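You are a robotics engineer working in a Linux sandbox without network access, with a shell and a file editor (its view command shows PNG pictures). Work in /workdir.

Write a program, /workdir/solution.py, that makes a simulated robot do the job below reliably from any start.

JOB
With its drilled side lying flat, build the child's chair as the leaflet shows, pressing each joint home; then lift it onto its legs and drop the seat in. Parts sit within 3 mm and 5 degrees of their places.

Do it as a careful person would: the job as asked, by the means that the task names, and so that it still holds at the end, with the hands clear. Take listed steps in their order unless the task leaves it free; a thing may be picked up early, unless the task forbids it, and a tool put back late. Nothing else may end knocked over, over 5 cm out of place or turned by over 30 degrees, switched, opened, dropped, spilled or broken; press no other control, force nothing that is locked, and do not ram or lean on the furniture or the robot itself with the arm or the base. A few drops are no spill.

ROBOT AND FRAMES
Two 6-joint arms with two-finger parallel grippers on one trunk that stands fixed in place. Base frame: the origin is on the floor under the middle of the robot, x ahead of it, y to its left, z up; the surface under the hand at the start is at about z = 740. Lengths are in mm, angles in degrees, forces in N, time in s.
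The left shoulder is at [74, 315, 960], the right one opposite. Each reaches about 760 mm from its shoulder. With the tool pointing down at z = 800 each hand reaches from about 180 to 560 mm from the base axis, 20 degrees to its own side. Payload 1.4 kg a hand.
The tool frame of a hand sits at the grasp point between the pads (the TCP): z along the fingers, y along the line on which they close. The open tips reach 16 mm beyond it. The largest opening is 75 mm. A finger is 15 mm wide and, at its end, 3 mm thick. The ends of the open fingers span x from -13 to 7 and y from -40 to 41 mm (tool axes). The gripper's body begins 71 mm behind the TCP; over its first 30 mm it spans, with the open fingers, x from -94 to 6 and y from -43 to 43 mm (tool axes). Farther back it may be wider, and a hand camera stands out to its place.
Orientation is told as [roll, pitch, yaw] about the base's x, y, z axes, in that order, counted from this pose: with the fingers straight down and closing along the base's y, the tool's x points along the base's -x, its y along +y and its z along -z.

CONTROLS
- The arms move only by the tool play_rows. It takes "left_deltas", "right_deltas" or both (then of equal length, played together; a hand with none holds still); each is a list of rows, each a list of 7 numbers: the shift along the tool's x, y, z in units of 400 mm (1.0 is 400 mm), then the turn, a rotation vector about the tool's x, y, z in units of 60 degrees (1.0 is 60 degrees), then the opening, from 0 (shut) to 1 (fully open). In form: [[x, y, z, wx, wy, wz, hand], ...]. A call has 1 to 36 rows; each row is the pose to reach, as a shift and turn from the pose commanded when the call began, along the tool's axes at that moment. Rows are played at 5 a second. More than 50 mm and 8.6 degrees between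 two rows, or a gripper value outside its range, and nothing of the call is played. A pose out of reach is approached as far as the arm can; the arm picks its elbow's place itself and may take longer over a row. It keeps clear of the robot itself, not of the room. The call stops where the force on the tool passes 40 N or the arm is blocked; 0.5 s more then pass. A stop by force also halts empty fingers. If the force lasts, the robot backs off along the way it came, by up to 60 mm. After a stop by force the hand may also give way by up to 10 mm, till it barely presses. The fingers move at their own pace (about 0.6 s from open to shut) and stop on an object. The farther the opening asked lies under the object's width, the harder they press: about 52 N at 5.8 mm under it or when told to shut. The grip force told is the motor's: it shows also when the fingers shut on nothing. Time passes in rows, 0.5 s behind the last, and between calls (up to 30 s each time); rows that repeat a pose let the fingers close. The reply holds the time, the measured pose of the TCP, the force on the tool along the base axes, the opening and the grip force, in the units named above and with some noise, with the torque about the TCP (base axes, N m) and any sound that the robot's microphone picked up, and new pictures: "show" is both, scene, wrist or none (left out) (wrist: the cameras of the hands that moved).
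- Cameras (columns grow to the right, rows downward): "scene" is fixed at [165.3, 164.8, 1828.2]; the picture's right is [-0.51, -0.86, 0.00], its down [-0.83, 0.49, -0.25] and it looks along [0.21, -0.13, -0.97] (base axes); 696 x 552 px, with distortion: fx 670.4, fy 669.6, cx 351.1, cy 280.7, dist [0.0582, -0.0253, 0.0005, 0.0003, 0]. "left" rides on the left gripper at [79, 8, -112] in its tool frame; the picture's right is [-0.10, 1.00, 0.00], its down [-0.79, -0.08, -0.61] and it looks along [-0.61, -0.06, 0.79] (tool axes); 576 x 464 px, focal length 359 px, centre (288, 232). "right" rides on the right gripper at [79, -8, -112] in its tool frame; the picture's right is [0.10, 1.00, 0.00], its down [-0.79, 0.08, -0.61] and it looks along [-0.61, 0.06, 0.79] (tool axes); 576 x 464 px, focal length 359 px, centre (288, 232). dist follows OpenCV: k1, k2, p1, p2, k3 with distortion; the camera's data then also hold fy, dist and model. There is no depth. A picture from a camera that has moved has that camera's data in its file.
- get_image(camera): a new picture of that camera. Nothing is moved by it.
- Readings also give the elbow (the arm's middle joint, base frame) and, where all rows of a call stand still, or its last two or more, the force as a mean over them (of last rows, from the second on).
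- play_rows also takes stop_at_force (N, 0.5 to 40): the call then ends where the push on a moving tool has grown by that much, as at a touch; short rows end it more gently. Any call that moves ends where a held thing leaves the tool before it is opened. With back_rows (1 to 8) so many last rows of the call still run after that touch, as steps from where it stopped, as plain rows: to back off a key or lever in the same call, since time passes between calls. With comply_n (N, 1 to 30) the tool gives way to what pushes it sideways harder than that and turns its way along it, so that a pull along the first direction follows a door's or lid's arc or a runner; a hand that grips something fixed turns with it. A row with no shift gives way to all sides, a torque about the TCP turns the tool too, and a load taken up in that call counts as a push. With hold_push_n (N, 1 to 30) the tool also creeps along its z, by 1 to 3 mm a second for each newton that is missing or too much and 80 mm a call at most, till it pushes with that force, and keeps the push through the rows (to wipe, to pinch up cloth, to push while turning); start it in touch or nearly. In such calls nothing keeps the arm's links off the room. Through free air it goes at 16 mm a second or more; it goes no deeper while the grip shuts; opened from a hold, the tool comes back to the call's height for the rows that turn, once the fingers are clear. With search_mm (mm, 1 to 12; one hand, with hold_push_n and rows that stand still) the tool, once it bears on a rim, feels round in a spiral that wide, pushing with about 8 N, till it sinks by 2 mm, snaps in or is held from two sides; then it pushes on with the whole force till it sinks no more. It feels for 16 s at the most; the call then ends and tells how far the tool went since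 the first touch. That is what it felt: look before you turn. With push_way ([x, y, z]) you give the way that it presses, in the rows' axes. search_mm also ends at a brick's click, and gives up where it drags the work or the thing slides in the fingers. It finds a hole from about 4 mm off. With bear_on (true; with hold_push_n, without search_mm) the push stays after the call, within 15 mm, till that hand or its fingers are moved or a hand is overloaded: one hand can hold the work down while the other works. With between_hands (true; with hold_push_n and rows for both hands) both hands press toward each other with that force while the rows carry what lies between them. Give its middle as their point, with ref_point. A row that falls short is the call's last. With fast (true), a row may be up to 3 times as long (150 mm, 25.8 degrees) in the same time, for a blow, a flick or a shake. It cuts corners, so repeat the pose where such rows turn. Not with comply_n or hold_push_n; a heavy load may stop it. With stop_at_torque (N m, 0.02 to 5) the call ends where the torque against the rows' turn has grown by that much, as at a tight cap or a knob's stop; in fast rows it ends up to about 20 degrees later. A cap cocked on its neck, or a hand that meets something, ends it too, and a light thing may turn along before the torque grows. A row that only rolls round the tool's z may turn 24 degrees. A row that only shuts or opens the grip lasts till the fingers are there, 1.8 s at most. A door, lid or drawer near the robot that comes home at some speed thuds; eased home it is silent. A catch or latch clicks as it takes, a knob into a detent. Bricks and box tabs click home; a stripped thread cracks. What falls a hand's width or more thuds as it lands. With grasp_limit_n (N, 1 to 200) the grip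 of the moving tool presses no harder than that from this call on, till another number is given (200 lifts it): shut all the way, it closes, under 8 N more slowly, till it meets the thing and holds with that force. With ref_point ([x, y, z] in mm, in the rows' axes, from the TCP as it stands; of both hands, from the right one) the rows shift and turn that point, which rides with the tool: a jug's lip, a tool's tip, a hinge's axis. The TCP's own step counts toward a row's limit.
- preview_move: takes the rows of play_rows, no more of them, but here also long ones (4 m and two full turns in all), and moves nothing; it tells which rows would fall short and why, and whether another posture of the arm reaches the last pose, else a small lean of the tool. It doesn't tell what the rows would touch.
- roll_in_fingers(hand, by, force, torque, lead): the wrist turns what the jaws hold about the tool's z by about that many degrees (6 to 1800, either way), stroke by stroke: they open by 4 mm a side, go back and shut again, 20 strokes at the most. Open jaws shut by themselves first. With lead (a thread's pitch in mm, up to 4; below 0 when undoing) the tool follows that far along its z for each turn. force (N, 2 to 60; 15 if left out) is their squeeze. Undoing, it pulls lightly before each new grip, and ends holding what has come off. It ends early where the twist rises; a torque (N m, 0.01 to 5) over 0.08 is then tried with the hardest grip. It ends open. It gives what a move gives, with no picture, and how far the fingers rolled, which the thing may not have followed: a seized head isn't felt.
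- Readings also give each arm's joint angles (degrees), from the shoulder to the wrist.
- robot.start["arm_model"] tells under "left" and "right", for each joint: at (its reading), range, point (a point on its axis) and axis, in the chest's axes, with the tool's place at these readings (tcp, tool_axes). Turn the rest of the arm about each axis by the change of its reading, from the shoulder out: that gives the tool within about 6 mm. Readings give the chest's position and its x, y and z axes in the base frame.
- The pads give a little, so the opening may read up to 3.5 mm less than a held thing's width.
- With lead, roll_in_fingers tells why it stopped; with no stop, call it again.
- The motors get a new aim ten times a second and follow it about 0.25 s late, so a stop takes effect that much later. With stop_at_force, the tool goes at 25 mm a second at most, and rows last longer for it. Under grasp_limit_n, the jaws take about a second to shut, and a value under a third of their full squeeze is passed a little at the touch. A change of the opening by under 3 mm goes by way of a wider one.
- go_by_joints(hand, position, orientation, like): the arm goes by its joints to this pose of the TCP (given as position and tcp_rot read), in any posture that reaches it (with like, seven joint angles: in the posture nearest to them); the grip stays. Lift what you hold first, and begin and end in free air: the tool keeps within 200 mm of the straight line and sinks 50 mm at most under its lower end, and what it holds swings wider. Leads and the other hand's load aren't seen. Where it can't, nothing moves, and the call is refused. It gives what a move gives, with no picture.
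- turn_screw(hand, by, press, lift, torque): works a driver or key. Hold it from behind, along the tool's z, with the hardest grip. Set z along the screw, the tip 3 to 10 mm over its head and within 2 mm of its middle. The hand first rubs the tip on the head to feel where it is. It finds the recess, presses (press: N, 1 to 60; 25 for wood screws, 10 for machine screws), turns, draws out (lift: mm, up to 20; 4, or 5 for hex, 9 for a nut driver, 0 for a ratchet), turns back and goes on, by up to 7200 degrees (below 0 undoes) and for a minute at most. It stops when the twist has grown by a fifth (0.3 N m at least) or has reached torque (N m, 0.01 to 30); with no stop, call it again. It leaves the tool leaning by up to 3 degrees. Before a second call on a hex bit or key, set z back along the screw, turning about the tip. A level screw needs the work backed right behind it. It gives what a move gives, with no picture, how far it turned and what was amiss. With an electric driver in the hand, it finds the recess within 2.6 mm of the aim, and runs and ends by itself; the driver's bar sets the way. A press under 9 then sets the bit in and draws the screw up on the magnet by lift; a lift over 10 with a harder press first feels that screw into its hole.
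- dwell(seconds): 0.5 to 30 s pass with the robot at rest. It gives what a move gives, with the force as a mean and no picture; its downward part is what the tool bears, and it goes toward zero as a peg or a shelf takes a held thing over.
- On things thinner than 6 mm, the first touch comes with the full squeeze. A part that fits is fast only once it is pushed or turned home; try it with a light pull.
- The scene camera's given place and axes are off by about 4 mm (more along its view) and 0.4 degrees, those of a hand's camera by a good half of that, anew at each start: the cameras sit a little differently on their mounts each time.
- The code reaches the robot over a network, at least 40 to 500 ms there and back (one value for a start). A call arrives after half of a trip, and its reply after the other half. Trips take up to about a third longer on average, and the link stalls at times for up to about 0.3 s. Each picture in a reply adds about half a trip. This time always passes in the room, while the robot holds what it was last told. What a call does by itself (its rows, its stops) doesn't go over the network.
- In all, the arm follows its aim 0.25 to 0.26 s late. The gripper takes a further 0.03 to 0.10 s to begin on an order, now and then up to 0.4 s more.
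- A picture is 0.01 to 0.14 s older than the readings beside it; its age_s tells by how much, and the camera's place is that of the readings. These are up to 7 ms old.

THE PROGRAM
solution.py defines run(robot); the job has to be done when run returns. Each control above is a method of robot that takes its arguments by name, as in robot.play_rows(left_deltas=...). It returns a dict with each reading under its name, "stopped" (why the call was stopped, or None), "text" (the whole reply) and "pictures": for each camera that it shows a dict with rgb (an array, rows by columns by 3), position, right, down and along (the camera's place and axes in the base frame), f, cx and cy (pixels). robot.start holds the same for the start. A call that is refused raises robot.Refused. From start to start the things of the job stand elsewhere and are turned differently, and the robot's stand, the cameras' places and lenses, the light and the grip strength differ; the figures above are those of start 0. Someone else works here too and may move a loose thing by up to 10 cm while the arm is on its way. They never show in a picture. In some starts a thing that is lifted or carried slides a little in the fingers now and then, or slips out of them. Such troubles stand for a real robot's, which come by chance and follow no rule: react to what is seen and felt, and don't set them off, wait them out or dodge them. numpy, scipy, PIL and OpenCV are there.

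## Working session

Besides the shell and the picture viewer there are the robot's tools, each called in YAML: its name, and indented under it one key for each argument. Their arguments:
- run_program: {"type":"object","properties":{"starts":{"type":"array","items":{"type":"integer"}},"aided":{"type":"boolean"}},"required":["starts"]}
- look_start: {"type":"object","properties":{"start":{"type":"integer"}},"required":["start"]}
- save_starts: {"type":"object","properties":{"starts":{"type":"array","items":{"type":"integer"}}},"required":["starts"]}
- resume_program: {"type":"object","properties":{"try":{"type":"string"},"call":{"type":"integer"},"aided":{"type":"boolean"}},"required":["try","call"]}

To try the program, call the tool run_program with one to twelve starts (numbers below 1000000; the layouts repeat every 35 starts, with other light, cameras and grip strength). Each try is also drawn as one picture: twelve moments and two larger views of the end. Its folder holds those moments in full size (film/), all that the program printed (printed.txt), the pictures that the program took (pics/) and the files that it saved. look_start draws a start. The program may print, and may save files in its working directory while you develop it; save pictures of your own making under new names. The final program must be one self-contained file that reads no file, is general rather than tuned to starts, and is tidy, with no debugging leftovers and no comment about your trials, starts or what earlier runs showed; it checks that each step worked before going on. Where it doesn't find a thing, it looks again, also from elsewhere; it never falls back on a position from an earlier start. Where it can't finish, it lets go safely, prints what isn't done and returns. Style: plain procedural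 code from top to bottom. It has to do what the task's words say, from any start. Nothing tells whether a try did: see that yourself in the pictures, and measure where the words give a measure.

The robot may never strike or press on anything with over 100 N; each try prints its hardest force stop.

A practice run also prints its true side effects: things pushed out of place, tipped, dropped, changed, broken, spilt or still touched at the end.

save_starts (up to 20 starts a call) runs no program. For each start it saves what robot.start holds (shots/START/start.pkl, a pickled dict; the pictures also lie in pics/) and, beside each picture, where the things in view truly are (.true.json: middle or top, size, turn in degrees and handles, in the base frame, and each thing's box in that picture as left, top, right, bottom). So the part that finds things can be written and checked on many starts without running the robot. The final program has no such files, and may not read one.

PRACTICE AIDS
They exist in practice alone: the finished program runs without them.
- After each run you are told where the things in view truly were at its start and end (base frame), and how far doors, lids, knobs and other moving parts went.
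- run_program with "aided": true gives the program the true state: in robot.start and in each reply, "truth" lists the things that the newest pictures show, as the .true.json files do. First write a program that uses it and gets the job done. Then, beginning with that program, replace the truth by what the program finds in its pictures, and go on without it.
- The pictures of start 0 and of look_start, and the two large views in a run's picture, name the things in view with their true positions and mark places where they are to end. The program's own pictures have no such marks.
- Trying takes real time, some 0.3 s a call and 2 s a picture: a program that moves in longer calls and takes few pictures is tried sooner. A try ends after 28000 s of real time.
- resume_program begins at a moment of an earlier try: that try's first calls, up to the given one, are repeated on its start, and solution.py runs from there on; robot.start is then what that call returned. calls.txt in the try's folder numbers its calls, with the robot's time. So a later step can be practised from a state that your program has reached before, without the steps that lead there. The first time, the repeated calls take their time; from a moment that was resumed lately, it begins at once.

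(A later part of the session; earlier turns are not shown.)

```bash
cd /workdir && cat src/g_handle.py
```

```text
# ---------------------------------------------------------------- choosing a grasp

WOOD = 5.4e-6
SPARE, LEAST_SPARE = 17, 9
NO_PLAN = {"cost": np.inf}
SLIDE = spread((2.5, 0.3, 2.5), (0.5, 1.5, 0.5))


def cheapest_first(options):
    return sorted((option for option in options if option[0] < np.inf), key=lambda option: option[0])


def strain(hand, T, centre=None, weight=0):
    """A cost that grows as a pose, with a weight at a centre in the tool's frame, nears the end of the arm's reach."""
    q = inverse(hand, inv(THINGS[hand + " base"]["T"]) @ T) - BELIEF["mean"][ARMS[hand]["at"]][:6]
    free = leeway(q)
    if weight > 2 and free > 0:
        if overload(hand, q, centre, weight) > 1 or wrench(hand, q, centre, weight) > 200:
            return np.inf
        free = min(free, leeway(q - sag(hand, q, centre, weight)) + 2 * DEG)
    return np.inf if free < 3 * DEG else max(0, 1 - free / (25 * DEG)) ** 2


def crowding(hand, T, around, opening):
    """A cost that grows as the arm comes near the obstacles."""
    room = clearance(hand, joints_for(hand, T), around, 22, opening=opening)
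    return np.inf if room < 8 else 2 * (1 - room / 22) ** 2


def exits(T):
    """Directions in which open fingers may leave a grasp: back along the tool, or more upward."""
    ways = np.array([up * UP - (1 - up) * T[:3, 2] for up in (0, 0.3, 0.6, 1)])
    return ways / np.linalg.norm(ways, axis=1)[:, None]


def way_out(hand, T, around, opening):
    options = []
    for k, way in enumerate(exits(T)):
        poses = [shift(*way * s) @ T for s in np.linspace(0, 50, 5)[1:]]
        costs = [min(strain(hand, P) + 4 * crowding(hand, P, around, opening), 20) for P in poses]
        options.append((0.1 * k + np.mean(costs), way))
    return cheapest_first(options)[0][1]


def clear_of_arm(hand, name, T, tool):
    links = arm_shapes(hand, inverse(hand, tool), 0)[1:4]
    return gap_between(placed(links), placed([(T @ S, solids) for S, solids in cargo(name)]), 20) >= 20


def choose(hands, name, grasps, stations, rise):
    """The best way to hold a thing at each of several stations and to raise it there. A grasp is a cost,
    a tool pose in the thing's frame and a width; a station lists costs and poses that would do for the thing."""
    options, load, (centre, weight) = [], placed(cargo(name)), heft(name)
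    for hand, (cost, G, width) in itertools.product(hands, grasps):
        ranked, cost = [], cost + 0.5 * JOB["setbacks"] * RANDOM.random()
        for station in stations:
            reached = []
            for c, T in cheapest_first((c + strain(hand, T @ G), T) for c, T in station):
                away = (shift(*way * 50) @ T @ G for way in exits(T @ G))
                tools = [T @ G, shift(0, 0, rise) @ T @ G, next((P for P in away if strain(hand, P) < 1), None)]
                c += strain(hand, tools[1], apply(inv(G), centre), weight)
                reached.append((np.inf if tools[2] is None else c, T, tools))
            ranked.append(cheapest_first(reached))
            if not ranked[-1]:
                break
        else:
            if gap_between(placed([(G, LINKS[6])]), load, 8) >= 8 and gap_between(placed(fingers(G, width + SPARE)), load, 5) >= 5:
                options += [(cost + risk + sum(poses[0][0] for poses in ranked), ranked,
                             {"name": name, "hand": hand, "G": G, "width": width, "spare": spare, "poses": []})
                            for risk, spare in ((0, SPARE), (1.5, LEAST_SPARE))]
    best, around = NO_PLAN, {hand: obstacles(hand, name, parked=True) for hand in hands}
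    for bound, ranked, plan in cheapest_first(options):
        for poses in ranked:
            bound -= poses[0][0]
            least, chosen = best["cost"] - bound, None
            for cost, T, tools in poses:
                for P, share in zip(tools, (1, 0.5, 0.5)):
                    if cost < least:
                        cost += share * crowding(plan["hand"], P, around[plan["hand"]], plan["width"] + plan["spare"])
                if cost < least and clear_of_arm(plan["hand"], name, T, tools[0]):
                    least, chosen = cost, T
            if chosen is None:
                break
            bound += least
            plan["poses"].append(chosen)
        else:
            best = dict(plan, cost=bound)
    return best


def has_way(plan):
    """Whether the arm has a free way from a plan's second station to the first with the thing, and on to its rest without."""
    name, hand, G = plan["name"], plan["hand"], plan["G"]
    (centre, weight), end = heft(name), plan["poses"][0]
    start, goal = (joints_for(hand, shift(0, 0, 38) @ T @ G) for T in plan["poses"][:2])
    note('way?', 'plan', hand, float(plan['cost']), G[:3, 2], G[:3, 3], start / DEG, goal / DEG)  #DEV
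    if not find_way(hand, start, goal, obstacles(hand, name, parked=True), [(inv(G) @ S, solids) for S, solids in cargo(name)],
                    (apply(inv(G), centre), weight), plan["width"]):
        return False
    around = obstacles(hand, name, parked=True, more=[(end @ S, solids) for S, solids in cargo(name)])
    opening = plan["width"] + plan["spare"]
    start = joints_for(hand, shift(*way_out(hand, end @ G, around, opening) * 50) @ end @ G)
    return bool(find_way(hand, np.clip(start, LOW, HIGH), REST[hand], around, [], NO_BURDEN, opening))


def heft(carrier):
    """The centre of mass and the weight of the wood that rides on a hand or a part."""
    pieces = [(apply(T, s["middle"]), np.ptp(s["corners"], axis=0).prod() * WOOD) for T, solids in cargo(carrier) for s in solids]
    centres, weights = zip(*pieces)
    return np.average(centres, axis=0, weights=weights), sum(weights)


def on_table(points, margin):
    ring = np.array([S[:2, 0] * margin for S in turns(8)])
    cells = np.clip((points[:, None, :2] + ring - GRID[0, 0]) / 2, 0, np.array(GRID.shape[:2]) - 1).astype(int)
    return JOB["table"][tuple(cells.T)].all()


def free_spots(name, spots, gap):
    """Those of the poses at which a thing rests safely on the table, this far from all else and with nothing over it."""
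    around, load, centre = obstacles("right", name, parked=True), cargo(name), heft(name)[0]
    for T in spots:
        if on_table(apply(T, [centre]), 50) and all(
                gap_between(placed([(shift(0, 0, z) @ T @ S, s) for S, s in load]), around, gap) >= gap for z in (0, 45)):
            yield T


# ---------------------------------------------------------------- handling


def support_of(name):
    """The thing on the table that carries this one."""
    while THINGS[name]["parent"] in THINGS:
        name = THINGS[name]["parent"]
    return name


def missed(name):
    THINGS[support_of(name)]["suspect"] = True
    return Mishap(f"{name} is not where it was")


def grasp(robot, plan):
    """Takes hold of a thing as planned. Gives the hand."""
    if plan is NO_PLAN:
        raise Mishap("no arm gets at the part")
    name, hand, G, width = (plan[key] for key in ("name", "hand", "G", "width"))
    note('plan', name, hand, float(plan["cost"]), plan["spare"], G[:3, 2], G[:3, 3], *[(joints_for(hand, T @ G) / DEG).round() for T in plan["poses"]])  #DEV
    arm = ARMS[hand]
    park(robot, PARTNER[hand])
    arm.update(opening=min(width + plan["spare"], 75), spare=plan["spare"])
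    way = way_out(hand, where(name) @ G, obstacles(hand, parked=True), arm["opening"])
    reply = travel(robot, hand, joints_for(hand, shift(*way * 50) @ where(name) @ G), "wrist")
    loosen(support_of(name), lying(3, 1))
    if not sees(view_in(reply, hand), name):
        raise missed(name)
    if not sees(view_in(ease(robot, hand, shift(*way * min(3 * width, 38)) @ where(name) @ G, "wrist", 0.8), hand), name):
        raise missed(name)
    note('doubt', doubt(name, hand, apply(where(name), G[:3, 3])))  #DEV
    if doubt(name, hand, apply(where(name), G[:3, 3])).max() > 2:
        track(picture(robot, "scene"))
        note('doubt2', doubt(name, hand, apply(where(name), G[:3, 3])))  #DEV
        if doubt(name, hand, apply(where(name), G[:3, 3])).max() > 2 and not JOB["setbacks"]:
            THINGS[support_of(name)]["suspect"] = True
            raise Mishap(f"too little of {name} is in sight")
    for _ in range(3):
        ease(robot, hand, where(name) @ G, learn=0.4)
        if not 1.2 + width / 20 < apart(where(hand), where(name) @ G)[0] < 7:
            break
    if apart(where(hand), where(name) @ G)[0] > 5:
        raise missed(name)
    set_jaws(robot, hand, 0)
    note('grasped', name, arm['gap'], truth(name))  #DEV
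    if not width - 4.5 < arm["gap"] < width + 3:
        if is_dowel(name) and arm["gap"] < 3 and JOB["setbacks"]:
            attach(name, None)
        raise missed(name)
    arm.update({"holds": name, "width": arm["gap"], "empty bias": arm["bias"], "source": (THINGS[name]["parent"], THINGS[name]["T"])})
    attach(name, hand)
    loosen(name, spread((0.4, 1.2, 0.4), 1.5), where(hand))
    return hand


def check_hold(hand, view):
    """Feels whether the hand still holds its thing, and sees how that sits in the fingers.
    Whether a dowel has slid shows only from the side."""
    name = ARMS[hand]["holds"]
    feel_hold(hand)
    shares = track(view)
    if shares.get(name, 1) < 0.6 and (not is_dowel(name) or view["camera"] == PARTNER[hand]):
        cov, was, fits = BELIEF["cov"].copy(), THINGS[name]["T"], []
        loosen(name, spread((6, 0.5, 6), (2, 7, 2)), where(hand))
        for turn in (0, 12, -12, 24, -24, 36, -36) if view["camera"] == PARTNER[hand] else (0,):
            THINGS[name]["T"] = pose(rot(1, turn * DEG)) @ was
            fits.append((best_match(view, [name])[2].get(name, 0) - 0.25 * bool(turn), THINGS[name]["T"]))
            if fits[-1][0] > 0.7:
                break
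        share, THINGS[name]["T"] = max(fits, key=lambda fit: fit[0])
        if share > shares[name] + 0.2:
            note('SLID', name, [round(fit[0], 2) for fit in fits])  #DEV
            return track(view)
        note('NOT SLID', name)  #DEV
        BELIEF["cov"], THINGS[name]["T"] = cov, was
    return shares


def lift(robot, hand, height):
    """Raises what a hand holds, drawing it out first if something overhangs it."""
    name = ARMS[hand]["holds"]
    ARMS[hand]["burden"] = heft(hand)
    if ARMS[hand]["source"][0] is None and not rides_on("upper", "lower"):
        draws = [shift(way * s, 0, 2) for s in range(0, 80, 8) for way in (-1, 1)]
        clear = next(free_spots(name, [D @ where(name) for D in draws], 5), where(name))
        if apart(clear, where(name))[0] > 5:
            ease(robot, hand, clear @ inv(THINGS[name]["T"]))
    check_hold(hand, view_in(glide(robot, hand, shift(0, 0, height) @ where(hand), "wrist", 8), hand))
    note('lifted', truth(name), where(hand)[:3, 3], ARMS[hand]['force'], ARMS[hand]['burden'])  #DEV


def release(robot, hand, onto, spare=None, way=None):
    """Lets go of a thing that now rests on another, or on the table, and draws back."""
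    arm = ARMS[hand]
    name, heavy = arm["holds"], arm["burden"][1] > 1.5
    attach(name, onto)
    arm.update(holds=None, burden=NO_BURDEN, bias=arm["empty bias"])
    if heavy:
        ease(robot, hand, where(hand))
    set_jaws(robot, hand, arm["width"] + (spare or arm["spare"] + 1))
    loosen(name, spread(1, 1))
    return draw_back(robot, hand, way)


def draw_back(robot, hand, way=None):
    if way is None:
        way = way_out(hand, where(hand), obstacles(hand, parked=True), ARMS[hand]["opening"])
    return glide(robot, hand, shift(*way * 50) @ where(hand), "wrist", 9)


def holding_at(hand, base, S):
    """The tool's pose at which what it holds has the pose S in the frame of base."""
    return where(base) @ S @ inv(THINGS[ARMS[hand]["holds"]]["T"])


def offsets(name, base, S, points):
    """How far points of a thing are from where the pose S in the frame of base has them."""
    return apply(inv(where(base)) @ where(name), points) - apply(S, points)


def watch(robot, hand, points, swerve=0.0):
    """A view of points of what a hand holds, from the other hand if that can have one."""
    points = apply(where(ARMS[hand]["holds"]), points)
    return look_at(robot, PARTNER[hand], points, 190 + np.ptp(points, axis=0).max() / 2, swerve, 35 * DEG) or picture(robot, "scene")


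def bring_near(robot, hand, base, S, watched=None):
    """Carries what a hand holds to the pose S in the frame of base. Gives the camera that watches these points of it.
    A dowel is watched only if it looks amiss."""
    name, watcher = ARMS[hand]["holds"], None
    reply = travel(robot, hand, joints_for(hand, holding_at(hand, base, S)), "wrist")
    loosen(name, SLIDE * (0.3 if is_dowel(name) else 1), where(hand))
    loosen(support_of(base), lying(3, 1))
    shares = check_hold(hand, view_in(reply, hand))
    if is_dowel(name) and shares.get(name, 1) < 0.45:
        note('AMISS', shares[name])  #DEV
        loosen(name, SLIDE, where(hand))
        watched = [(0, 0, -20)]
    if watched is not None:
        view = watch(robot, hand, watched)
        watcher = view["camera"]
        shares.update(check_hold(hand, view))
    if shares.get(base, 1) < 0.4:
        raise missed(base)
    return watcher


def line_up(robot, hand, base, S, tips, watcher, axes=(0, 1)):
    """Moves what a hand holds till its points tips are seen where the pose S has them, along these axes of base.
    Tells whether they are near enough."""
    name = ARMS[hand]["holds"]
    for k in range(5):
        if leeway(joints_for(hand, holding_at(hand, base, S))) < -3 * DEG:
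            raise Mishap(f"the {hand} arm cannot bring {name} to its place")
        check_hold(hand, view_in(ease(robot, hand, holding_at(hand, base, S), "wrist", 0.7), hand))
        if watcher:
            check_hold(hand, picture(robot, watcher))
        note('look', offsets(name, base, S, tips).ravel(), doubt(name, base, apply(where(name), tips[0])), truth(name), truth(base))  #DEV
        off = np.linalg.norm(offsets(name, base, S, tips)[:, axes], axis=1).max()
        if off < 0.9 + 0.15 * k:
            break
    return off < 3.5 and doubt(name, base, apply(where(name), tips[0]))[:2].max() < 4


def mate(robot, hand, base, S, tips, depth, watched=None):
    """Lowers what a hand holds to the pose S in the frame of base. Its points tips engage this far above that."""
    def sink(height):
        ease(robot, hand, holding_at(hand, base, shift(0, 0, height) @ S), pace=5)
        note('entered', offsets(name, base, S, tips).ravel(), truth(name))  #DEV
        return offsets(name, base, S, tips)[:, 2].mean()

    def astray():
        """Whether it has gone down beside its place."""
        if watcher and np.linalg.norm(offsets(name, base, S, tips)[:, :2].mean(0)) > 3.5:
            loosen(support_of(base), lying(3, 1))
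            check_hold(hand, picture(robot, watcher))
            note('ASTRAY?', offsets(name, base, S, tips).ravel())  #DEV
        return np.linalg.norm(offsets(name, base, S, tips)[:, :2].mean(0)) > 8

    name = ARMS[hand]["holds"]
    watcher = bring_near(robot, hand, base, shift(0, 0, depth + 22) @ S, watched)
    for attempt in range(4):
        if attempt:
            note('AGAIN', name)  #DEV
            glide(robot, hand, holding_at(hand, base, shift(0, 0, depth + 10) @ S))
            loosen(name, SLIDE, where(hand))
            loosen(support_of(base), lying(3, 1))
            view = watch(robot, hand, tips if watched is None else watched, (0, 0.6, -0.6)[attempt - 1])
            watcher = view["camera"]
            check_hold(hand, view)
        if not line_up(robot, hand, base, shift(0, 0, depth + 5) @ S, tips, watcher):
            continue
        left = sink(depth - 10)
        if left > depth - 3:
            note('STIR')  #DEV
            touching = holding_at(hand, base, shift(0, 0, min(left, depth + 3) - 1.5) @ S)
            stir(robot, hand, touching, apply(where(name), tips).mean(0), 4.5 + attempt)
            left = sink(depth - 10)
        for height in (-2, -5):
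            if 2 < left < depth - 1.5:
                left = sink(max(height, left - 18))
        if left < depth - 9 and not astray():
            return
    raise Mishap(f"{name} does not go home")


def snap_home(robot, hand, point, forces):
    """Presses harder and harder till a joint is heard to snap."""
    for force in forces:
        if not HEARD["snap"]:
            press(robot, hand, point, force)
    return HEARD["snap"]


def set_down(robot, hand, T):
    """Lays what a hand holds on the table at the pose T."""
    name = ARMS[hand]["holds"]
    reply = travel(robot, hand, joints_for(hand, holding_at(hand, None, shift(0, 0, 38) @ T)), "wrist")
    loosen(name, spread((2.5, 0.3, 2.5), 2), where(hand))
    check_hold(hand, view_in(reply, hand))
    note('hover', untwist(inv(T) @ where(name)) / spread(1, 1), truth(name))  #DEV
    ease(robot, hand, holding_at(hand, None, shift(0, 0, 20) @ T), learn=0.7)
    ease(robot, hand, holding_at(hand, None, T))
    note('down', untwist(inv(T) @ where(name)) / spread(1, 1), truth(name))  #DEV
    if np.dot(apart(where(name), T), (1, 150)) > 35:
        raise Mishap(f"{name} does not come down on the table")
    reply = release(robot, hand, None)
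    put(name, T, lying(4, 2))
    if not sees(view_in(reply, hand), name):
        raise missed(name)


def carry(robot, plan):
    """Takes a thing from its plan's second station to the first, on the table."""
    hand = grasp(robot, plan)
    lift(robot, hand, 40)
    set_down(robot, hand, plan["poses"][0])


def lay_handier(robot, name, spots, plan_laying, plan_from, gain=0.8):
    """Lays a thing at the one of these spots from which it is best taken further, if that is enough of a gain."""
    layings = (plan_laying(name, spot) for spot in spots)
    layings = list(itertools.islice((plan for plan in layings if plan is not NO_PLAN), 70))
    least = min((plan["cost"] for plan in layings), default=0)
    then = plan_from([(0.5 * (plan["cost"] - least), plan["poses"][0]) for plan in layings])
    if then["cost"] < plan_from([(0, where(name))])["cost"] - gain:
        laying = min(layings, key=lambda plan: apart(plan["poses"][0], then["poses"][1])[0])
        if name.startswith("rail") or has_way(laying):
            carry(robot, laying)
```

```bash
cd /workdir && sed -n 1,290p src/h_build.py
```

```text
# ---------------------------------------------------------------- the drilled side


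def frame_grasps():
    """Grasps from above, across the pale rail or a leg of a side frame, about where it balances."""
    spots = [(abs(y + 23) / 30, (-28, y, 1), np.pi / 2, 36) for y in (-38, -23, -8)] + [(0.5, (-64, y, 1), 0, 28) for y in (-96, 96)]
    return [(cost + abs(lean) / 150, tool_pose(point, yaw + flip, lean * DEG) @ shift(0, 0, -10), width)
            for cost, point, yaw, width in spots for flip in (0, np.pi) for lean in range(-50, 51, 10)]


def awkwardness(T):
    """Nothing if the arms reach all joints of a side frame at this pose."""
    far = np.linalg.norm((apply(T, (*HOLES[5], 0)) - shoulder("right"))[:2])
    near = max(380, JOB["edge"] + 140)
    return max(0, far - 555) / 30 + max(0, near - T[0, 3]) / 12 + max(0, T[0, 3] - 430) / 20 + max(0, abs(heading(T)) / DEG - 8) / 6


def lay_out_side(robot):
    """Brings the drilled side, feet first, to where the arms reach all its holes."""
    while awkwardness(where("lower")) > 0.5:
        now = where("lower")
        spots = [pose(rot(2, yaw * DEG), (x, now[1, 3] + y, TABLE + 9))
                 for x in range(380, 441, 12) for y in range(-48, 49, 8) for yaw in (0, 3, -3, 7, -7, 12, -12, 18, -18, 25, -25)]
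        spots = list(free_spots("lower", [T for T in spots if awkwardness(T) < awkwardness(now) - 0.4], 9))
        station = [(awkwardness(T) + abs(heading(T)) + cost, T)
                   for cost, some in ((0, free_spots("lower", spots, 20)), (0.4, spots)) for T in some]
        plan = choose(SIDE, "lower", frame_grasps(), [station, [(0, now)]], 40)
        if plan is NO_PLAN:
            return
        carry(robot, plan)


# ---------------------------------------------------------------- dowels


def rail_place(k):
    return shift(*HOLES[k], 119)


def socket(k, top):
    """The part that has a hole, a dowel's pose in it, and its depth."""
    return (f"rail {k}", shift(0, 0, 104), 26) if top else ("lower", shift(*HOLES[k], 15), 14)


def dowel_in(hole):
    base, S, _ = hole
    return next((name for name in bodies() if is_dowel(name) and THINGS[name]["parent"] == base
                 and apart(THINGS[name]["T"], S)[0] < 20), None)


def dowel_grasps(source):
    """Grasps near the top of a dowel, and the poses that it may be taken to have. Of a lying one, x points down."""
    if source[2, 2] > 0.7:
        return ([(abs(lean - 25) / 60, tool_pose((0, 0, 18), 0, lean * DEG) @ shift(0, 0, -8), 8) for lean in range(-5, 66, 10)],
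                [source @ S for S in turns(24)])
    tools = [tool_pose((0, 0, 0), 0, lean * DEG) for lean in range(45, 96, 10)]
    level = pose(rot(2, np.arctan2(source[1, 2], source[0, 2])) @ rot(1, np.pi / 2), source[:3, 3])
    return [(0, shift(*(2.5, 0, 12) - apply(G, (7, 0, 16))) @ G, 8) for G in tools], [level, level @ pose(rot(0, np.pi))]


def plan_dowel(name, source, hole):
    grasps, sources = dowel_grasps(source)
    plans = []
    for hand in SIDE:
        stations = [[(0.3 * abs(wrapped(heading(T) - bearing(hand, T[:3, 3]))) * T[2, 2], T) for T in poses]
                    for poses in (sources, [where(hole[0]) @ hole[1] @ S for S in turns(24)])]
        plans.append(choose([hand], name, grasps, stations, 48))
    return min(plans, key=lambda plan: plan["cost"])


def stands(robot, name, view):
    """Whether a dowel shows where it was put; if it does not in this view, it is looked at from elsewhere."""
    shares = [track(view).get(name, -1)]
    for hand, swerve, dip in ((view["camera"], 0.5, 45), (PARTNER[view["camera"]], 0, 30), (view["camera"], -0.6, 30)):
        if max(shares) < 0.45:
            park(robot, PARTNER[hand])
            other = look_at(robot, hand, apply(where(name), (0, 0, 14)), 170, swerve, dip * DEG)
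            shares.append(track(other).get(name, -1) if other else -1)
    note('placed', shares, truth(name), truth('lower'))  #DEV
    return not 0 <= max(shares) < 0.45


def move_dowel(robot, name, hole):
    base, _, depth = hole
    plan = plan_dowel(name, where(name), hole)
    if plan is NO_PLAN:
        raise Mishap(f"no arm can take {name} to its hole")
    relabel(name, inv(where(name)) @ plan["poses"][0])
    S = inv(where(base)) @ plan["poses"][1]
    hand = grasp(robot, plan)
    lift(robot, hand, 45)
    mate(robot, hand, base, S, [(0, 0, -20)], depth)
    press(robot, hand, where(name)[:3, 3], 8)
    reply = release(robot, hand, base)
    put(name, S, spread(0.3, 0.5), base)
    loosen("lower", lying(2.5, 0.8))
    if not stands(robot, name, view_in(reply, hand)):
        attach(name, None)
        raise missed(name)


def fit_dowel(robot, k, top):
    """Puts a dowel in a hole; one that no arm can take there goes by way of another hole."""
    hole = socket(k, top)
    if dowel_in(hole):
        return
    spare = [name for name in bodies() if is_dowel(name) and THINGS[name]["parent"] in ("tray", None)]
    if not spare:
        raise Mishap("a dowel is missing")
    name = min(spare, key=lambda name: (THINGS[name]["parent"] == "tray", where(name)[0, 3] + where(name)[1, 3] / 10))
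    direct = plan_dowel(name, where(name), hole)["cost"]
    if direct > 1.8:
        stops = [socket(j, top) for j in range(6) if j != k and not dowel_in(socket(j, top))]
        relays = cheapest_first((max(plan_dowel(name, where(name), stop)["cost"],
                                     plan_dowel(name, where(stop[0]) @ stop[1], hole)["cost"]), stop) for stop in stops)
        if relays and relays[0][0] < direct - 0.6:
            move_dowel(robot, name, relays[0][1])
    move_dowel(robot, name, hole)


# ---------------------------------------------------------------- rails


def rail_grasps(name, heights, leans):
    """Grasps across a lying rail. The leans are those of the tool once the rail stands."""
    half = THINGS[name]["solids"][0]["corners"].max(0)
    flat = int(abs(where(name)[2, 1]) > 0.7)
    return [(abs(z) / 400, turns(4)[flat] @ tool_pose((min(0, half[flat] - 20), 0, z), 0, lean * DEG, roll), 2 * half[1 - flat])
            for z in heights for lean in leans for roll in (0, np.pi)]


def either_way(T, cost=0.0):
    return [(cost, T @ S) for S in turns(2)]


def plan_squaring(k, T):
    grasps = [(abs(lean) / 100 + 0.1 * (n % 2), tool_pose((0, 0, 102), n * np.pi / 2, lean * DEG), (18, RAIL_WIDTHS[k])[n % 2])
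              for n in range(4) for lean in range(-60, 71, 10)]
    ends = [(0.2 * apart(end, T)[1], end) for _, end in either_way(where("lower") @ rail_place(k))]
    return choose(SIDE, f"rail {k}", grasps, [[(0, T)], ends], 0)


def plan_standing(k, sources):
    grasps = rail_grasps(f"rail {k}", (-60, -30, 0, 30, 60, 90), range(35, 116, 10))
    stands = [where("lower") @ rail_place(k) @ S for S in turns(24)[:12]]
    stands = either_way(stands[0]) + cheapest_first(option for T in stands[1:] for option in either_way(T, 0.7 + plan_squaring(k, T)["cost"]))
    return choose(SIDE, f"rail {k}", grasps, [stands, [option for cost, T in sources for option in either_way(T, cost)]], 50)


def plan_rail_laying(name, spot):
    grasps = [(cost, S @ G, width) for cost, G, width in rail_grasps(name, (-90, -50, 0, 50, 90), range(60, 121, 15)) for S in turns(2)
              if (where(name) @ S)[2, :3] @ G[:3, 2] < 0]
    return choose(SIDE, name, grasps, [[(0, spot)], [(0, where(name))]], 40)


def slip_on_dowel(robot, hand, S):
    mate(robot, hand, "lower", shift(0, 0, 7) @ S, [(0, 0, -110)], 19, [(0, 0, z) for z in (-130, -114)])


def leave_rail(robot, hand, k):
    """Lets go of a rail on its dowel. Till it has snapped home it may lean and turn."""
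    name, reply = f"rail {k}", release(robot, hand, "lower")
    put(name, rail_place(k) @ pose(rot(2, heading(THINGS[name]["T"]))), spread((0.5, 0.5, 0.4), (0.15, 0.15, 3)), "lower")
    THINGS[name]["fast"] = HEARD["snap"]
    if not HEARD["snap"]:
        loosen(name, spread(0.7, 3.5), where(name) @ shift(0, 0, -110))
    loosen("lower", lying(2.5, 0.8))
    seen = sees(view_in(reply, hand), name)
    note('left', HEARD, untwist(inv(rail_place(k)) @ THINGS[name]["T"]) / spread(1, 1), truth(name), truth('lower'))  #DEV
    if not seen:
        raise missed(name)


def askew(name):
    return abs(wrapped(heading(inv(where("lower")) @ where(name)), np.pi))


def shift_rail(robot, k, gap, gain):
    name = f"rail {k}"
    now = where(name)
    spots = (pose(rot(2, yaw) @ now[:3, :3], (x, y, now[2, 3]))
             for x, y, yaw in RANDOM.uniform((250, -600, -np.pi), (650, 400, np.pi), (6000, 3)))
    lay_handier(robot, name, free_spots(name, spots, gap), plan_rail_laying, lambda sources: plan_standing(k, sources), gain)


def stand_rail(robot, k):
    """Stands a rail on its dowel. If it is in line it is pressed home, else let go of before it can snap."""
    name = f"rail {k}"
    plan = plan_standing(k, [(0, where(name))])
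    if plan["cost"] > 3.3:
        shift_rail(robot, k, 18, 0.8)
        plan = plan_standing(k, [(0, where(name))])
    if plan is NO_PLAN:
        beside = cheapest_first((apart(where(f"rail {j}"), where(name))[0], j) for j in range(6)
                                if j != k and not rides_on(f"rail {j}", "lower"))
        if beside and JOB["setbacks"]:
            shift_rail(robot, beside[0][1], 35, -np.inf)
        raise Mishap(f"no arm can take {name} to its dowel")
    relabel(name, inv(where(name)) @ plan["poses"][1])
    S = inv(where("lower")) @ plan["poses"][0]
    hand = grasp(robot, plan)
    lift(robot, hand, 50)
    HEARD["snap"] = False
    slip_on_dowel(robot, hand, S)
    if askew(name) < 2 * DEG:
        ease(robot, hand, holding_at(hand, "lower", S), pace=5)
        snap_home(robot, hand, where(name)[:3, 3], (8, 13))
    leave_rail(robot, hand, k)


def square_rail(robot, k):
    """Takes a standing rail by its top, turns it in line with the leg and presses it home.
    One that has given trouble is first lifted off and put on its dowel anew."""
    name = f"rail {k}"
    plan, back = plan_squaring(k, where(name)), inv(where("lower"))
    loosen(name, spread(0, (1.5, 1.5, 1)) * (2 if JOB["setbacks"] else 1), where(name) @ shift(0, 0, -110))
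    HEARD["snap"] = False
    hand = grasp(robot, plan)
    S = back @ plan["poses"][1]
    ARMS[hand]["burden"] = heft(hand)
    glide(robot, hand, shift(0, 0, 5) @ where(hand))
    if THINGS[name]["presses"]:
        loosen(name, spread(0.5, 2.5), where(hand))
        glide(robot, hand, shift(0, 0, 35) @ where(hand))
        slip_on_dowel(robot, hand, S)
    for _ in range(3):
        if not HEARD["snap"]:
            reply = ease(robot, hand, holding_at(hand, "lower", shift(0, 0, 6) @ S), "wrist", pace=10)
            loosen("lower", lying(1.5, 0.5))
            check_hold(hand, view_in(reply, hand))
            note('twisted', untwist(inv(where("lower") @ S) @ where(name)) / spread(1, 1), truth(name), truth('lower'))  #DEV
            if askew(name) < 1.5 * DEG:
                ease(robot, hand, holding_at(hand, "lower", S), pace=5)
                snap_home(robot, hand, where(name)[:3, 3], (12, 20))
                break
    THINGS[name]["presses"] += 1
    leave_rail(robot, hand, k)


def in_place(name, S):
    distance, angle = apart(where(name), where("lower") @ S)
    return distance < 1.8 and angle < 2.5 * DEG


def fit_rail(robot, k):
    """A rail counts as home if it was heard to snap, or if it stands true after being pressed twice."""
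    def home():
        return rail["fast"] or rail["presses"] > 1 and any(in_place(f"rail {k}", S) for _, S in either_way(rail_place(k)))

    rail = THINGS[f"rail {k}"]
    if rail["parent"] != "lower":
        rail.update(fast=False, presses=0)
        stand_rail(robot, k)
    if not home():
        square_rail(robot, k)
    if not home():
        raise Mishap(f"rail {k} does not snap home")


# ---------------------------------------------------------------- the second side

UPPER_PLACE = shift(0, 0, 238)


def plan_upper(sources):
    return choose(SIDE, "upper", frame_grasps(), [[(0, where("lower") @ UPPER_PLACE)], sources], 36)


def plan_frame_laying(name, spot):
    return choose(SIDE, name, frame_grasps(), [[(0, spot)], [(0, where(name))]], 40)


def fit_upper(robot):
    now = where("upper")
    if THINGS["upper"]["parent"] == "lower":
        return
    if plan_upper([(0, now)])["cost"] > 3:
        spots = (shift(x, y, 0) @ now @ pose(rot(2, yaw)) for x, y, yaw in RANDOM.normal(size=(4000, 3)) * (80, 80, 0.5))
        lay_handier(robot, "upper", free_spots("upper", spots, 15), plan_frame_laying, plan_upper)
    hand = grasp(robot, plan_upper([(0, where("upper"))]))
    lift(robot, hand, 50)
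    checkpoint('upper held')  #DEV
    HEARD["snap"] = False
    mate(robot, hand, "lower", shift(0, 0, 1) @ UPPER_PLACE, np.c_[HOLES, np.full(6, -9)][[2, 3, 5]], 13, np.c_[HOLES, np.full(6, -25)])
    checkpoint('upper on')  #DEV
    snap_home(robot, hand, where(hand)[:3, 3], (12, 20))
    reply = release(robot, hand, "lower")
    put("upper", UPPER_PLACE, spread((0.5, 0.5, 3), (1, 1, 0.2)), "lower")
    loosen("lower", lying(2.5, 0.8))
    track(view_in(reply, hand))
```

```bash
cd /workdir && sed -n 290,560p src/h_build.py
```

```text
    track(view_in(reply, hand))
    note('upper', HEARD, untwist(inv(UPPER_PLACE) @ THINGS["upper"]["T"]) / spread(1, 1), truth("upper"), truth('lower'))  #DEV


def press_joint(robot, k):
    """Presses the second side down on a rail with shut fingertips."""
    def tips(yaw, lean, height):
        return tool_pose(apply(where("upper"), (*HOLES[k], 9 + height)), yaw, lean) @ shift(-7, 0, -16)

    options = []
    for hand in SIDE:
        around, ahead = obstacles(hand, parked=True), bearing(hand, tips(0, 0, 0)[:3, 3])
        for swerve, lean in itertools.product(np.arange(-30, 31, 15) * DEG, np.arange(5, 66, 10) * DEG):
            T = tips(ahead + swerve, lean, 30)
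            options.append((abs(swerve) + abs(lean - 0.25) + strain(hand, T) + crowding(hand, T, around, 0), hand, ahead + swerve, lean))
    if not cheapest_first(options):
        raise Mishap(f"no arm reaches joint {k}")
    _, hand, yaw, lean = cheapest_first(options)[0]
    note('plan', 'joint', hand, float(_), lean / DEG)  #DEV
    park(robot, PARTNER[hand])
    ARMS[hand]["opening"] = 0
    reply = travel(robot, hand, joints_for(hand, tips(yaw, lean, 30)), "wrist")
    loosen("lower", lying(2, 0.6))
    track(view_in(reply, hand))
    ease(robot, hand, tips(yaw, lean, 0))
    press(robot, hand, apply(where("upper"), (*HOLES[k], 9)), min(24, 12 / np.sin(lean)))
    glide(robot, hand, tips(yaw, lean, 35))
    note('joint', k, HEARD, truth("upper"))  #DEV


def press_joints(robot):
    for k in (0, 2, 3, 1, 4, 5):
        press_joint(robot, k)
    loosen("upper", spread((0, 0, 0.5), (0.15, 0.15, 0)))
    track(look_from_above(robot, apply(where("upper"), (*HOLES[1], 0)), 280))
    note('pressed', untwist(inv(UPPER_PLACE) @ THINGS["upper"]["T"]) / spread(1, 1))  #DEV
    if not in_place("upper", UPPER_PLACE):
        loosen("upper", spread((0, 0, 3), (1, 1, 0)))
        raise Mishap("the second side does not sit home")
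    HEARD["pop"] = False


# ---------------------------------------------------------------- standing the chair up, and its seat

SEAT_PLACE = pose(np.array([[0, 0, 1], [-1, 0, 0], [0, -1, 0]]), (-1, 2, 119))
SEAT_CORNERS = np.array([(112, 108, -4), (112, -108, -4), (-78, 0, -4)])
SKEW = 5 * DEG
FEET = np.array(list(itertools.product([-200], (-110, 110), (-9, 247))))


def seat_grasps():
    """Grasps of the seat's front edge that point about at its middle."""
    return [(abs(y) / 300 + abs(swerve), tool_pose((-103, y, -4.5), np.arctan2(-y, 103) + swerve, np.pi / 2, roll), 9)
            for y in (-70, -35, 0, 35, 70) for swerve in (-0.2, 0, 0.2) for roll in (-np.pi / 2, np.pi / 2)]


def seat_tilts():
    """A wrist that cannot lie level takes the seat at a slant; the seat then tips to suit the fingers."""
    return [(dip / 30, where("seat") @ pose(rot(1, dip * DEG), (-103, 0, -4.5)) @ shift(103, 0, 4.5)) for dip in range(0, 25, 6)]


def plan_seat():
    return choose(SIDE, "seat", seat_grasps(), [seat_tilts()] + [[(0, where("lower") @ seat_at(24, out))] for out in (0, 30)], 20)


def seat_effort(holds, around, T):
    """The cost of bringing the seat to the chair at the pose T, in the best of these holds."""
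    far, near = (T @ seat_at(20, out) for out in (70, 0))
    options = cheapest_first((cost + sum(strain(hand, S @ G, inv(G)[:3, 3], 3) for S in (far, near)), hand, G) for cost, hand, G in holds)
    return min((cost + crowding(hand, far @ G, around[hand], 26) for cost, hand, G in options[:2]), default=np.inf)


def chair_grasps():
    """Grasps of a side frame's own seat rail, from outside or from the seat's side, in line with the centre of mass.
    A rail between the frames is no handle: the chair's weight can turn it on its dowels."""
    grasps = [(abs(lean) / 100, S @ tool_pose((0, 0, 0), yaw, lean * DEG), 36) for yaw in (-np.pi / 2, np.pi / 2)
              for S in (shift(-28, -34, 238), pose(rot(0, np.pi), (-28, -34, 0))) for lean in range(-40, 41, 8)]
    return grasps + [(0.5, pose(rot(1, np.pi / 2), (-26, -26, z)) @ tool_pose((0, 0, 0), -np.pi / 2, lean * DEG), 15)
                     for z in (0.5, 238.5) for lean in (32, 36)]


def plan_chair_move(ends, sources):
    """The best plan for the chair in which the arm also has a free way."""
    grasps = chair_grasps()
    for _ in range(6):
        plan = choose(SIDE, "lower", grasps, [ends, sources], 38)
        if plan is NO_PLAN or has_way(plan):
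            return plan
        grasps = [option for option in grasps if option[1] is not plan["G"]]
    return NO_PLAN


def plan_chair_laying(name, spot):
    across_leg = [(0.5 + abs(lean) / 100, tool_pose((3 + max(lean, 0) / 8, -96, 240), 0, lean * DEG), 28) for lean in (-15, 0, 15, 30)]
    return choose(SIDE, name, chair_grasps() + across_leg, [[(0, spot)], [(0, where(name))]], 38)


def stand_up(robot):
    """Lifts the chair onto its legs, then turns it till a hand can bring the seat."""
    plans = (choose([hand], "seat", [option], [seat_tilts()], 60) for hand in SIDE for option in seat_grasps())
    holds = cheapest_first((plan["cost"], plan["hand"], plan["G"]) for plan in plans if plan is not NO_PLAN)[:12]
    spots = (pose(rot(2, yaw) @ rot(1, -np.pi / 2), (x, y, TABLE + 200)) @ shift(0, 0, -119)
             for x, y, yaw in RANDOM.uniform((300, -500, -np.pi), (680, 420, np.pi), (14000, 3)))
    spots = list(free_spots("lower", (T for T in spots if on_table(apply(T, FEET), 30)), 26))
    around = {hand: obstacles(hand, "lower", parked=True) for hand in SIDE}
    good = cheapest_first((seat_effort(holds, around, T), T) for T in spots)[:30]
    if not good:
        raise Mishap("there is no place for the chair to which an arm can bring the seat")

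    def rating(T):
        return min(seat_effort(holds, around, T), good[0][0] + 3 + min(np.dot(apart(T, spot), (0.002, 0.8)) for _, spot in good))

    station = [(rating(T), T) for T in spots]
    if where("lower")[2, 0] < 0.9:
        spots = (pose(rot(2, yaw), (x, y, TABLE + 9)) for x, y, yaw in RANDOM.uniform((250, -400, -np.pi), (600, 400, np.pi), (6000, 3)))
        lay_handier(robot, "lower", free_spots("lower", spots, 20), plan_chair_laying, lambda sources: plan_chair_move(station, sources))
        carry(robot, plan_chair_move(station, [(0, where("lower"))]))
        checkpoint('chair stands')  #DEV
    for _ in range(4):
        now, will_do = where("lower"), plan_seat() is not NO_PLAN
        note('chair', apply(now, (0, 0, 119))[:2], np.arctan2(*now[1::-1, 1]) / DEG // 1, rating(now), will_do)  #DEV
        limit = rating(now) - (1 if will_do else 0.2 - 0.4 * JOB["setbacks"])
        plan = plan_chair_move([(cost, T) for cost, T in station if cost < limit and np.dot(apart(T, now), (1, 200)) > 50], [(0, now)])
        if plan is NO_PLAN:
            break
        carry(robot, plan)
        checkpoint('chair set down')  #DEV
    if plan_seat() is NO_PLAN:
        raise Mishap("the chair stands where no arm can bring the seat")


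def seat_at(up, out, lead=1, side=0, skew=0):
    """The seat's pose in the chair, raised and drawn forward. Of the two corners that pass between the back legs,
    lead names one; side shifts the seat that way, and a skew holds the other corner back."""
    x, y, _ = SEAT_CORNERS[0]
    return shift(up, out, 0) @ SEAT_PLACE @ pose(rot(2, -lead * skew), (x, lead * (y + side), 0)) @ shift(-x, -lead * y, 0)


def seat_height():
    """How far the seat's highest cleat is above its place. One that rests on a rail is 14 mm above."""
    return offsets("seat", "lower", SEAT_PLACE, np.vstack([s["corners"] for s in SEAT[2:]]))[:, 0].max()


def take_seat(robot):
    """Lifts the seat from its stand, or draws it off the chair. Gives the hand."""
    plan = plan_seat()
    if plan is NO_PLAN:
        raise Mishap("no arm can take the seat to the chair")
    tilt, on_chair = inv(where("seat")) @ plan["poses"][0], rides_on("seat", "lower")
    hand = grasp(robot, dict(plan, G=tilt @ plan["G"]))
    put("seat", inv(plan["G"]), np.zeros(6), hand)
    loosen("seat", spread((2.5, 0.5, 2.5), 2), where(hand))
    lift(robot, hand, 16 if on_chair else 50 + 200 * tilt[0, 2])
    if on_chair:
        ARMS[hand]["source"] = None, where("seat stand")
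        draw_seat_out(robot, hand)
    return hand


def draw_seat_out(robot, hand):
    for out in (8 + offsets("seat", "lower", SEAT_PLACE, SEAT_CORNERS)[:, 1].max(), 48):
        ease(robot, hand, holding_at(hand, "lower", seat_at(26, out)))


def thread_seat(robot, hand, watcher, lead):
    """Takes the seat's back between the back legs, one corner after the other. Tells whether both got in."""
    if not line_up(robot, hand, "lower", seat_at(26, 36, lead, -5, SKEW), SEAT_CORNERS[:2], watcher, [2]):
        return False
    checkpoint('seat lined up')  #DEV
    for side, skew in ((-5, SKEW), (2, SKEW), (2, 0)):
        reply = ease(robot, hand, holding_at(hand, "lower", seat_at(25, 17, lead, side, skew)), "none" if skew else "wrist", pace=4)
    loosen("lower", lying(5, 2))
    loosen("seat", spread((1, 0.3, 1), (0.5, 1.5, 0.5)), where(hand))
    seen = check_hold(hand, picture(robot, watcher)).get("lower", 1) > 0.5
    check_hold(hand, view_in(reply, hand))
    note('threaded', seen, offsets("seat", "lower", SEAT_PLACE, SEAT_CORNERS).ravel(), truth("seat"), truth("lower"))  #DEV
    return seen and offsets("seat", "lower", SEAT_PLACE, SEAT_CORNERS[:2])[:, 1].max() < 24.5


def sink_seat(robot, hand, watcher):
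    """Lowers the seat till the cleats under it are between the rails. Tells whether they are."""
    line_up(robot, hand, "lower", seat_at(21, 4), SEAT_CORNERS, watcher, [2])
    for radius in (0, 3, 6):
        if radius:
            stir(robot, hand, holding_at(hand, "lower", seat_at(8, 3)), where(hand)[:3, 3], radius)
        check_hold(hand, view_in(ease(robot, hand, holding_at(hand, "lower", seat_at(3, 3)), "wrist", pace=4), hand))
        note('seat down', seat_height(), offsets("seat", "lower", SEAT_PLACE, SEAT_CORNERS).ravel(), truth("seat"))  #DEV
        if seat_height() < 11.5:
            return True
    return False


def let_seat_drop(robot, hand):
    """Rests the seat's back on its rail and opens the fingers so high up that the lower one cannot strike the front rail.
    Then it eases the front down on that finger and draws it out."""
    def tipped(degrees):
        return holding_at(hand, "lower", seat_at(0, 3) @ pose(rot(1, degrees * DEG), (96, 0, -9)) @ shift(-96, 0, 9))

    ARMS[hand].update(burden=(np.zeros(3), 1.5), bias=ARMS[hand]["empty bias"])
    for _ in range(2):
        ease(robot, hand, tipped(5), learn=0.6, pace=4)
    note('seat tipped', offsets("seat", "lower", SEAT_PLACE, SEAT_CORNERS).ravel(), truth("seat"))  #DEV
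    set_jaws(robot, hand, ARMS[hand]["width"] + 6)
    ease(robot, hand, tipped(3), pace=2)
    note('seat eased', offsets("seat", "lower", SEAT_PLACE, SEAT_CORNERS).ravel(), truth("seat"))  #DEV
    return release(robot, hand, "lower", 6, where("lower")[:3, :2] @ (0.1, 1))


def lower_seat(robot):
    """Slides the seat's notches round the back legs and lowers it onto the rails."""
    hand = take_seat(robot)
    lead = min((1, -1), key=lambda lead: strain(hand, holding_at(hand, "lower", seat_at(25, 30, lead, 0, SKEW))))
    watcher = bring_near(robot, hand, "lower", seat_at(45, 65), SEAT_CORNERS + 10 * UP)
    for swerve in (0.6, -0.6, None):
        if thread_seat(robot, hand, watcher, lead) and sink_seat(robot, hand, watcher):
            break
        draw_seat_out(robot, hand)
        if swerve is None:
            raise Mishap("the seat does not go in")
        loosen("lower", lying(5, 2))
        view = watch(robot, hand, SEAT_CORNERS + 10 * UP, swerve)
        watcher, lead = view["camera"], -lead
        if check_hold(hand, view).get("lower", 1) < 0.5:
            raise missed("lower")
    checkpoint('seat down')  #DEV
    reply = let_seat_drop(robot, hand)
    put("seat", seat_at(0, 4), spread((4, 4, 3), 1), "lower")
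    loosen("lower", lying(3, 1))
    track(picture(robot, watcher))
    track(view_in(reply, hand))
    note('seat left', untwist(inv(SEAT_PLACE) @ THINGS["seat"]["T"]) / spread(1, 1), truth("seat"), truth("lower"))  #DEV


def push_seat_home(robot):
    """The fingers draw the seat forward as they leave; their tips push it back against the legs."""
    def tips(out):
        reach = max(G[0, :3] @ (x, 0, 16) for x in (-4, 7))
        return where("lower") @ SEAT_PLACE @ shift(-9 - reach - out, 0, 1) @ G

    plan = choose(SIDE, "seat", seat_grasps(), [[(0, where("lower") @ seat_at(0, 48))]], 0)
    if plan is NO_PLAN:
        raise Mishap("no arm can push the seat home")
    hand, G = plan["hand"], plan["G"]
    park(robot, PARTNER[hand])
    ARMS[hand]["opening"] = 4
    track(view_in(travel(robot, hand, joints_for(hand, tips(28)), "wrist"), hand))
    ease(robot, hand, tips(-6), pace=4)
    reply = glide(robot, hand, tips(30), "wrist")
    put("seat", seat_at(THINGS["seat"]["T"][0, 3] - SEAT_PLACE[0, 3], 1), spread(3, 1), "lower")
    loosen("lower", lying(3, 1))
    track(view_in(reply, hand))


def drop_seat_in(robot):
    if not rides_on("seat", "lower") or seat_height() > 6 or JOB["setbacks"] > 2:
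        lower_seat(robot)
    for swerve in (0, 0.6, -0.6):
        if seat_height() < 6:
            push_seat_home(robot)
        loosen("seat", spread(5, 1.5))
        share = track(look_from_above(robot, where("seat")[:3, 3], 280, swerve)).get("seat", 0)
        track(picture(robot, "scene"))
        note('seat pushed', share, untwist(inv(SEAT_PLACE) @ THINGS["seat"]["T"]) / spread(1, 1), truth("seat"), truth("lower"))  #DEV
        if share > 0.7 and in_place("seat", SEAT_PLACE):
            return
    raise Mishap("the seat does not lie in its place")
```

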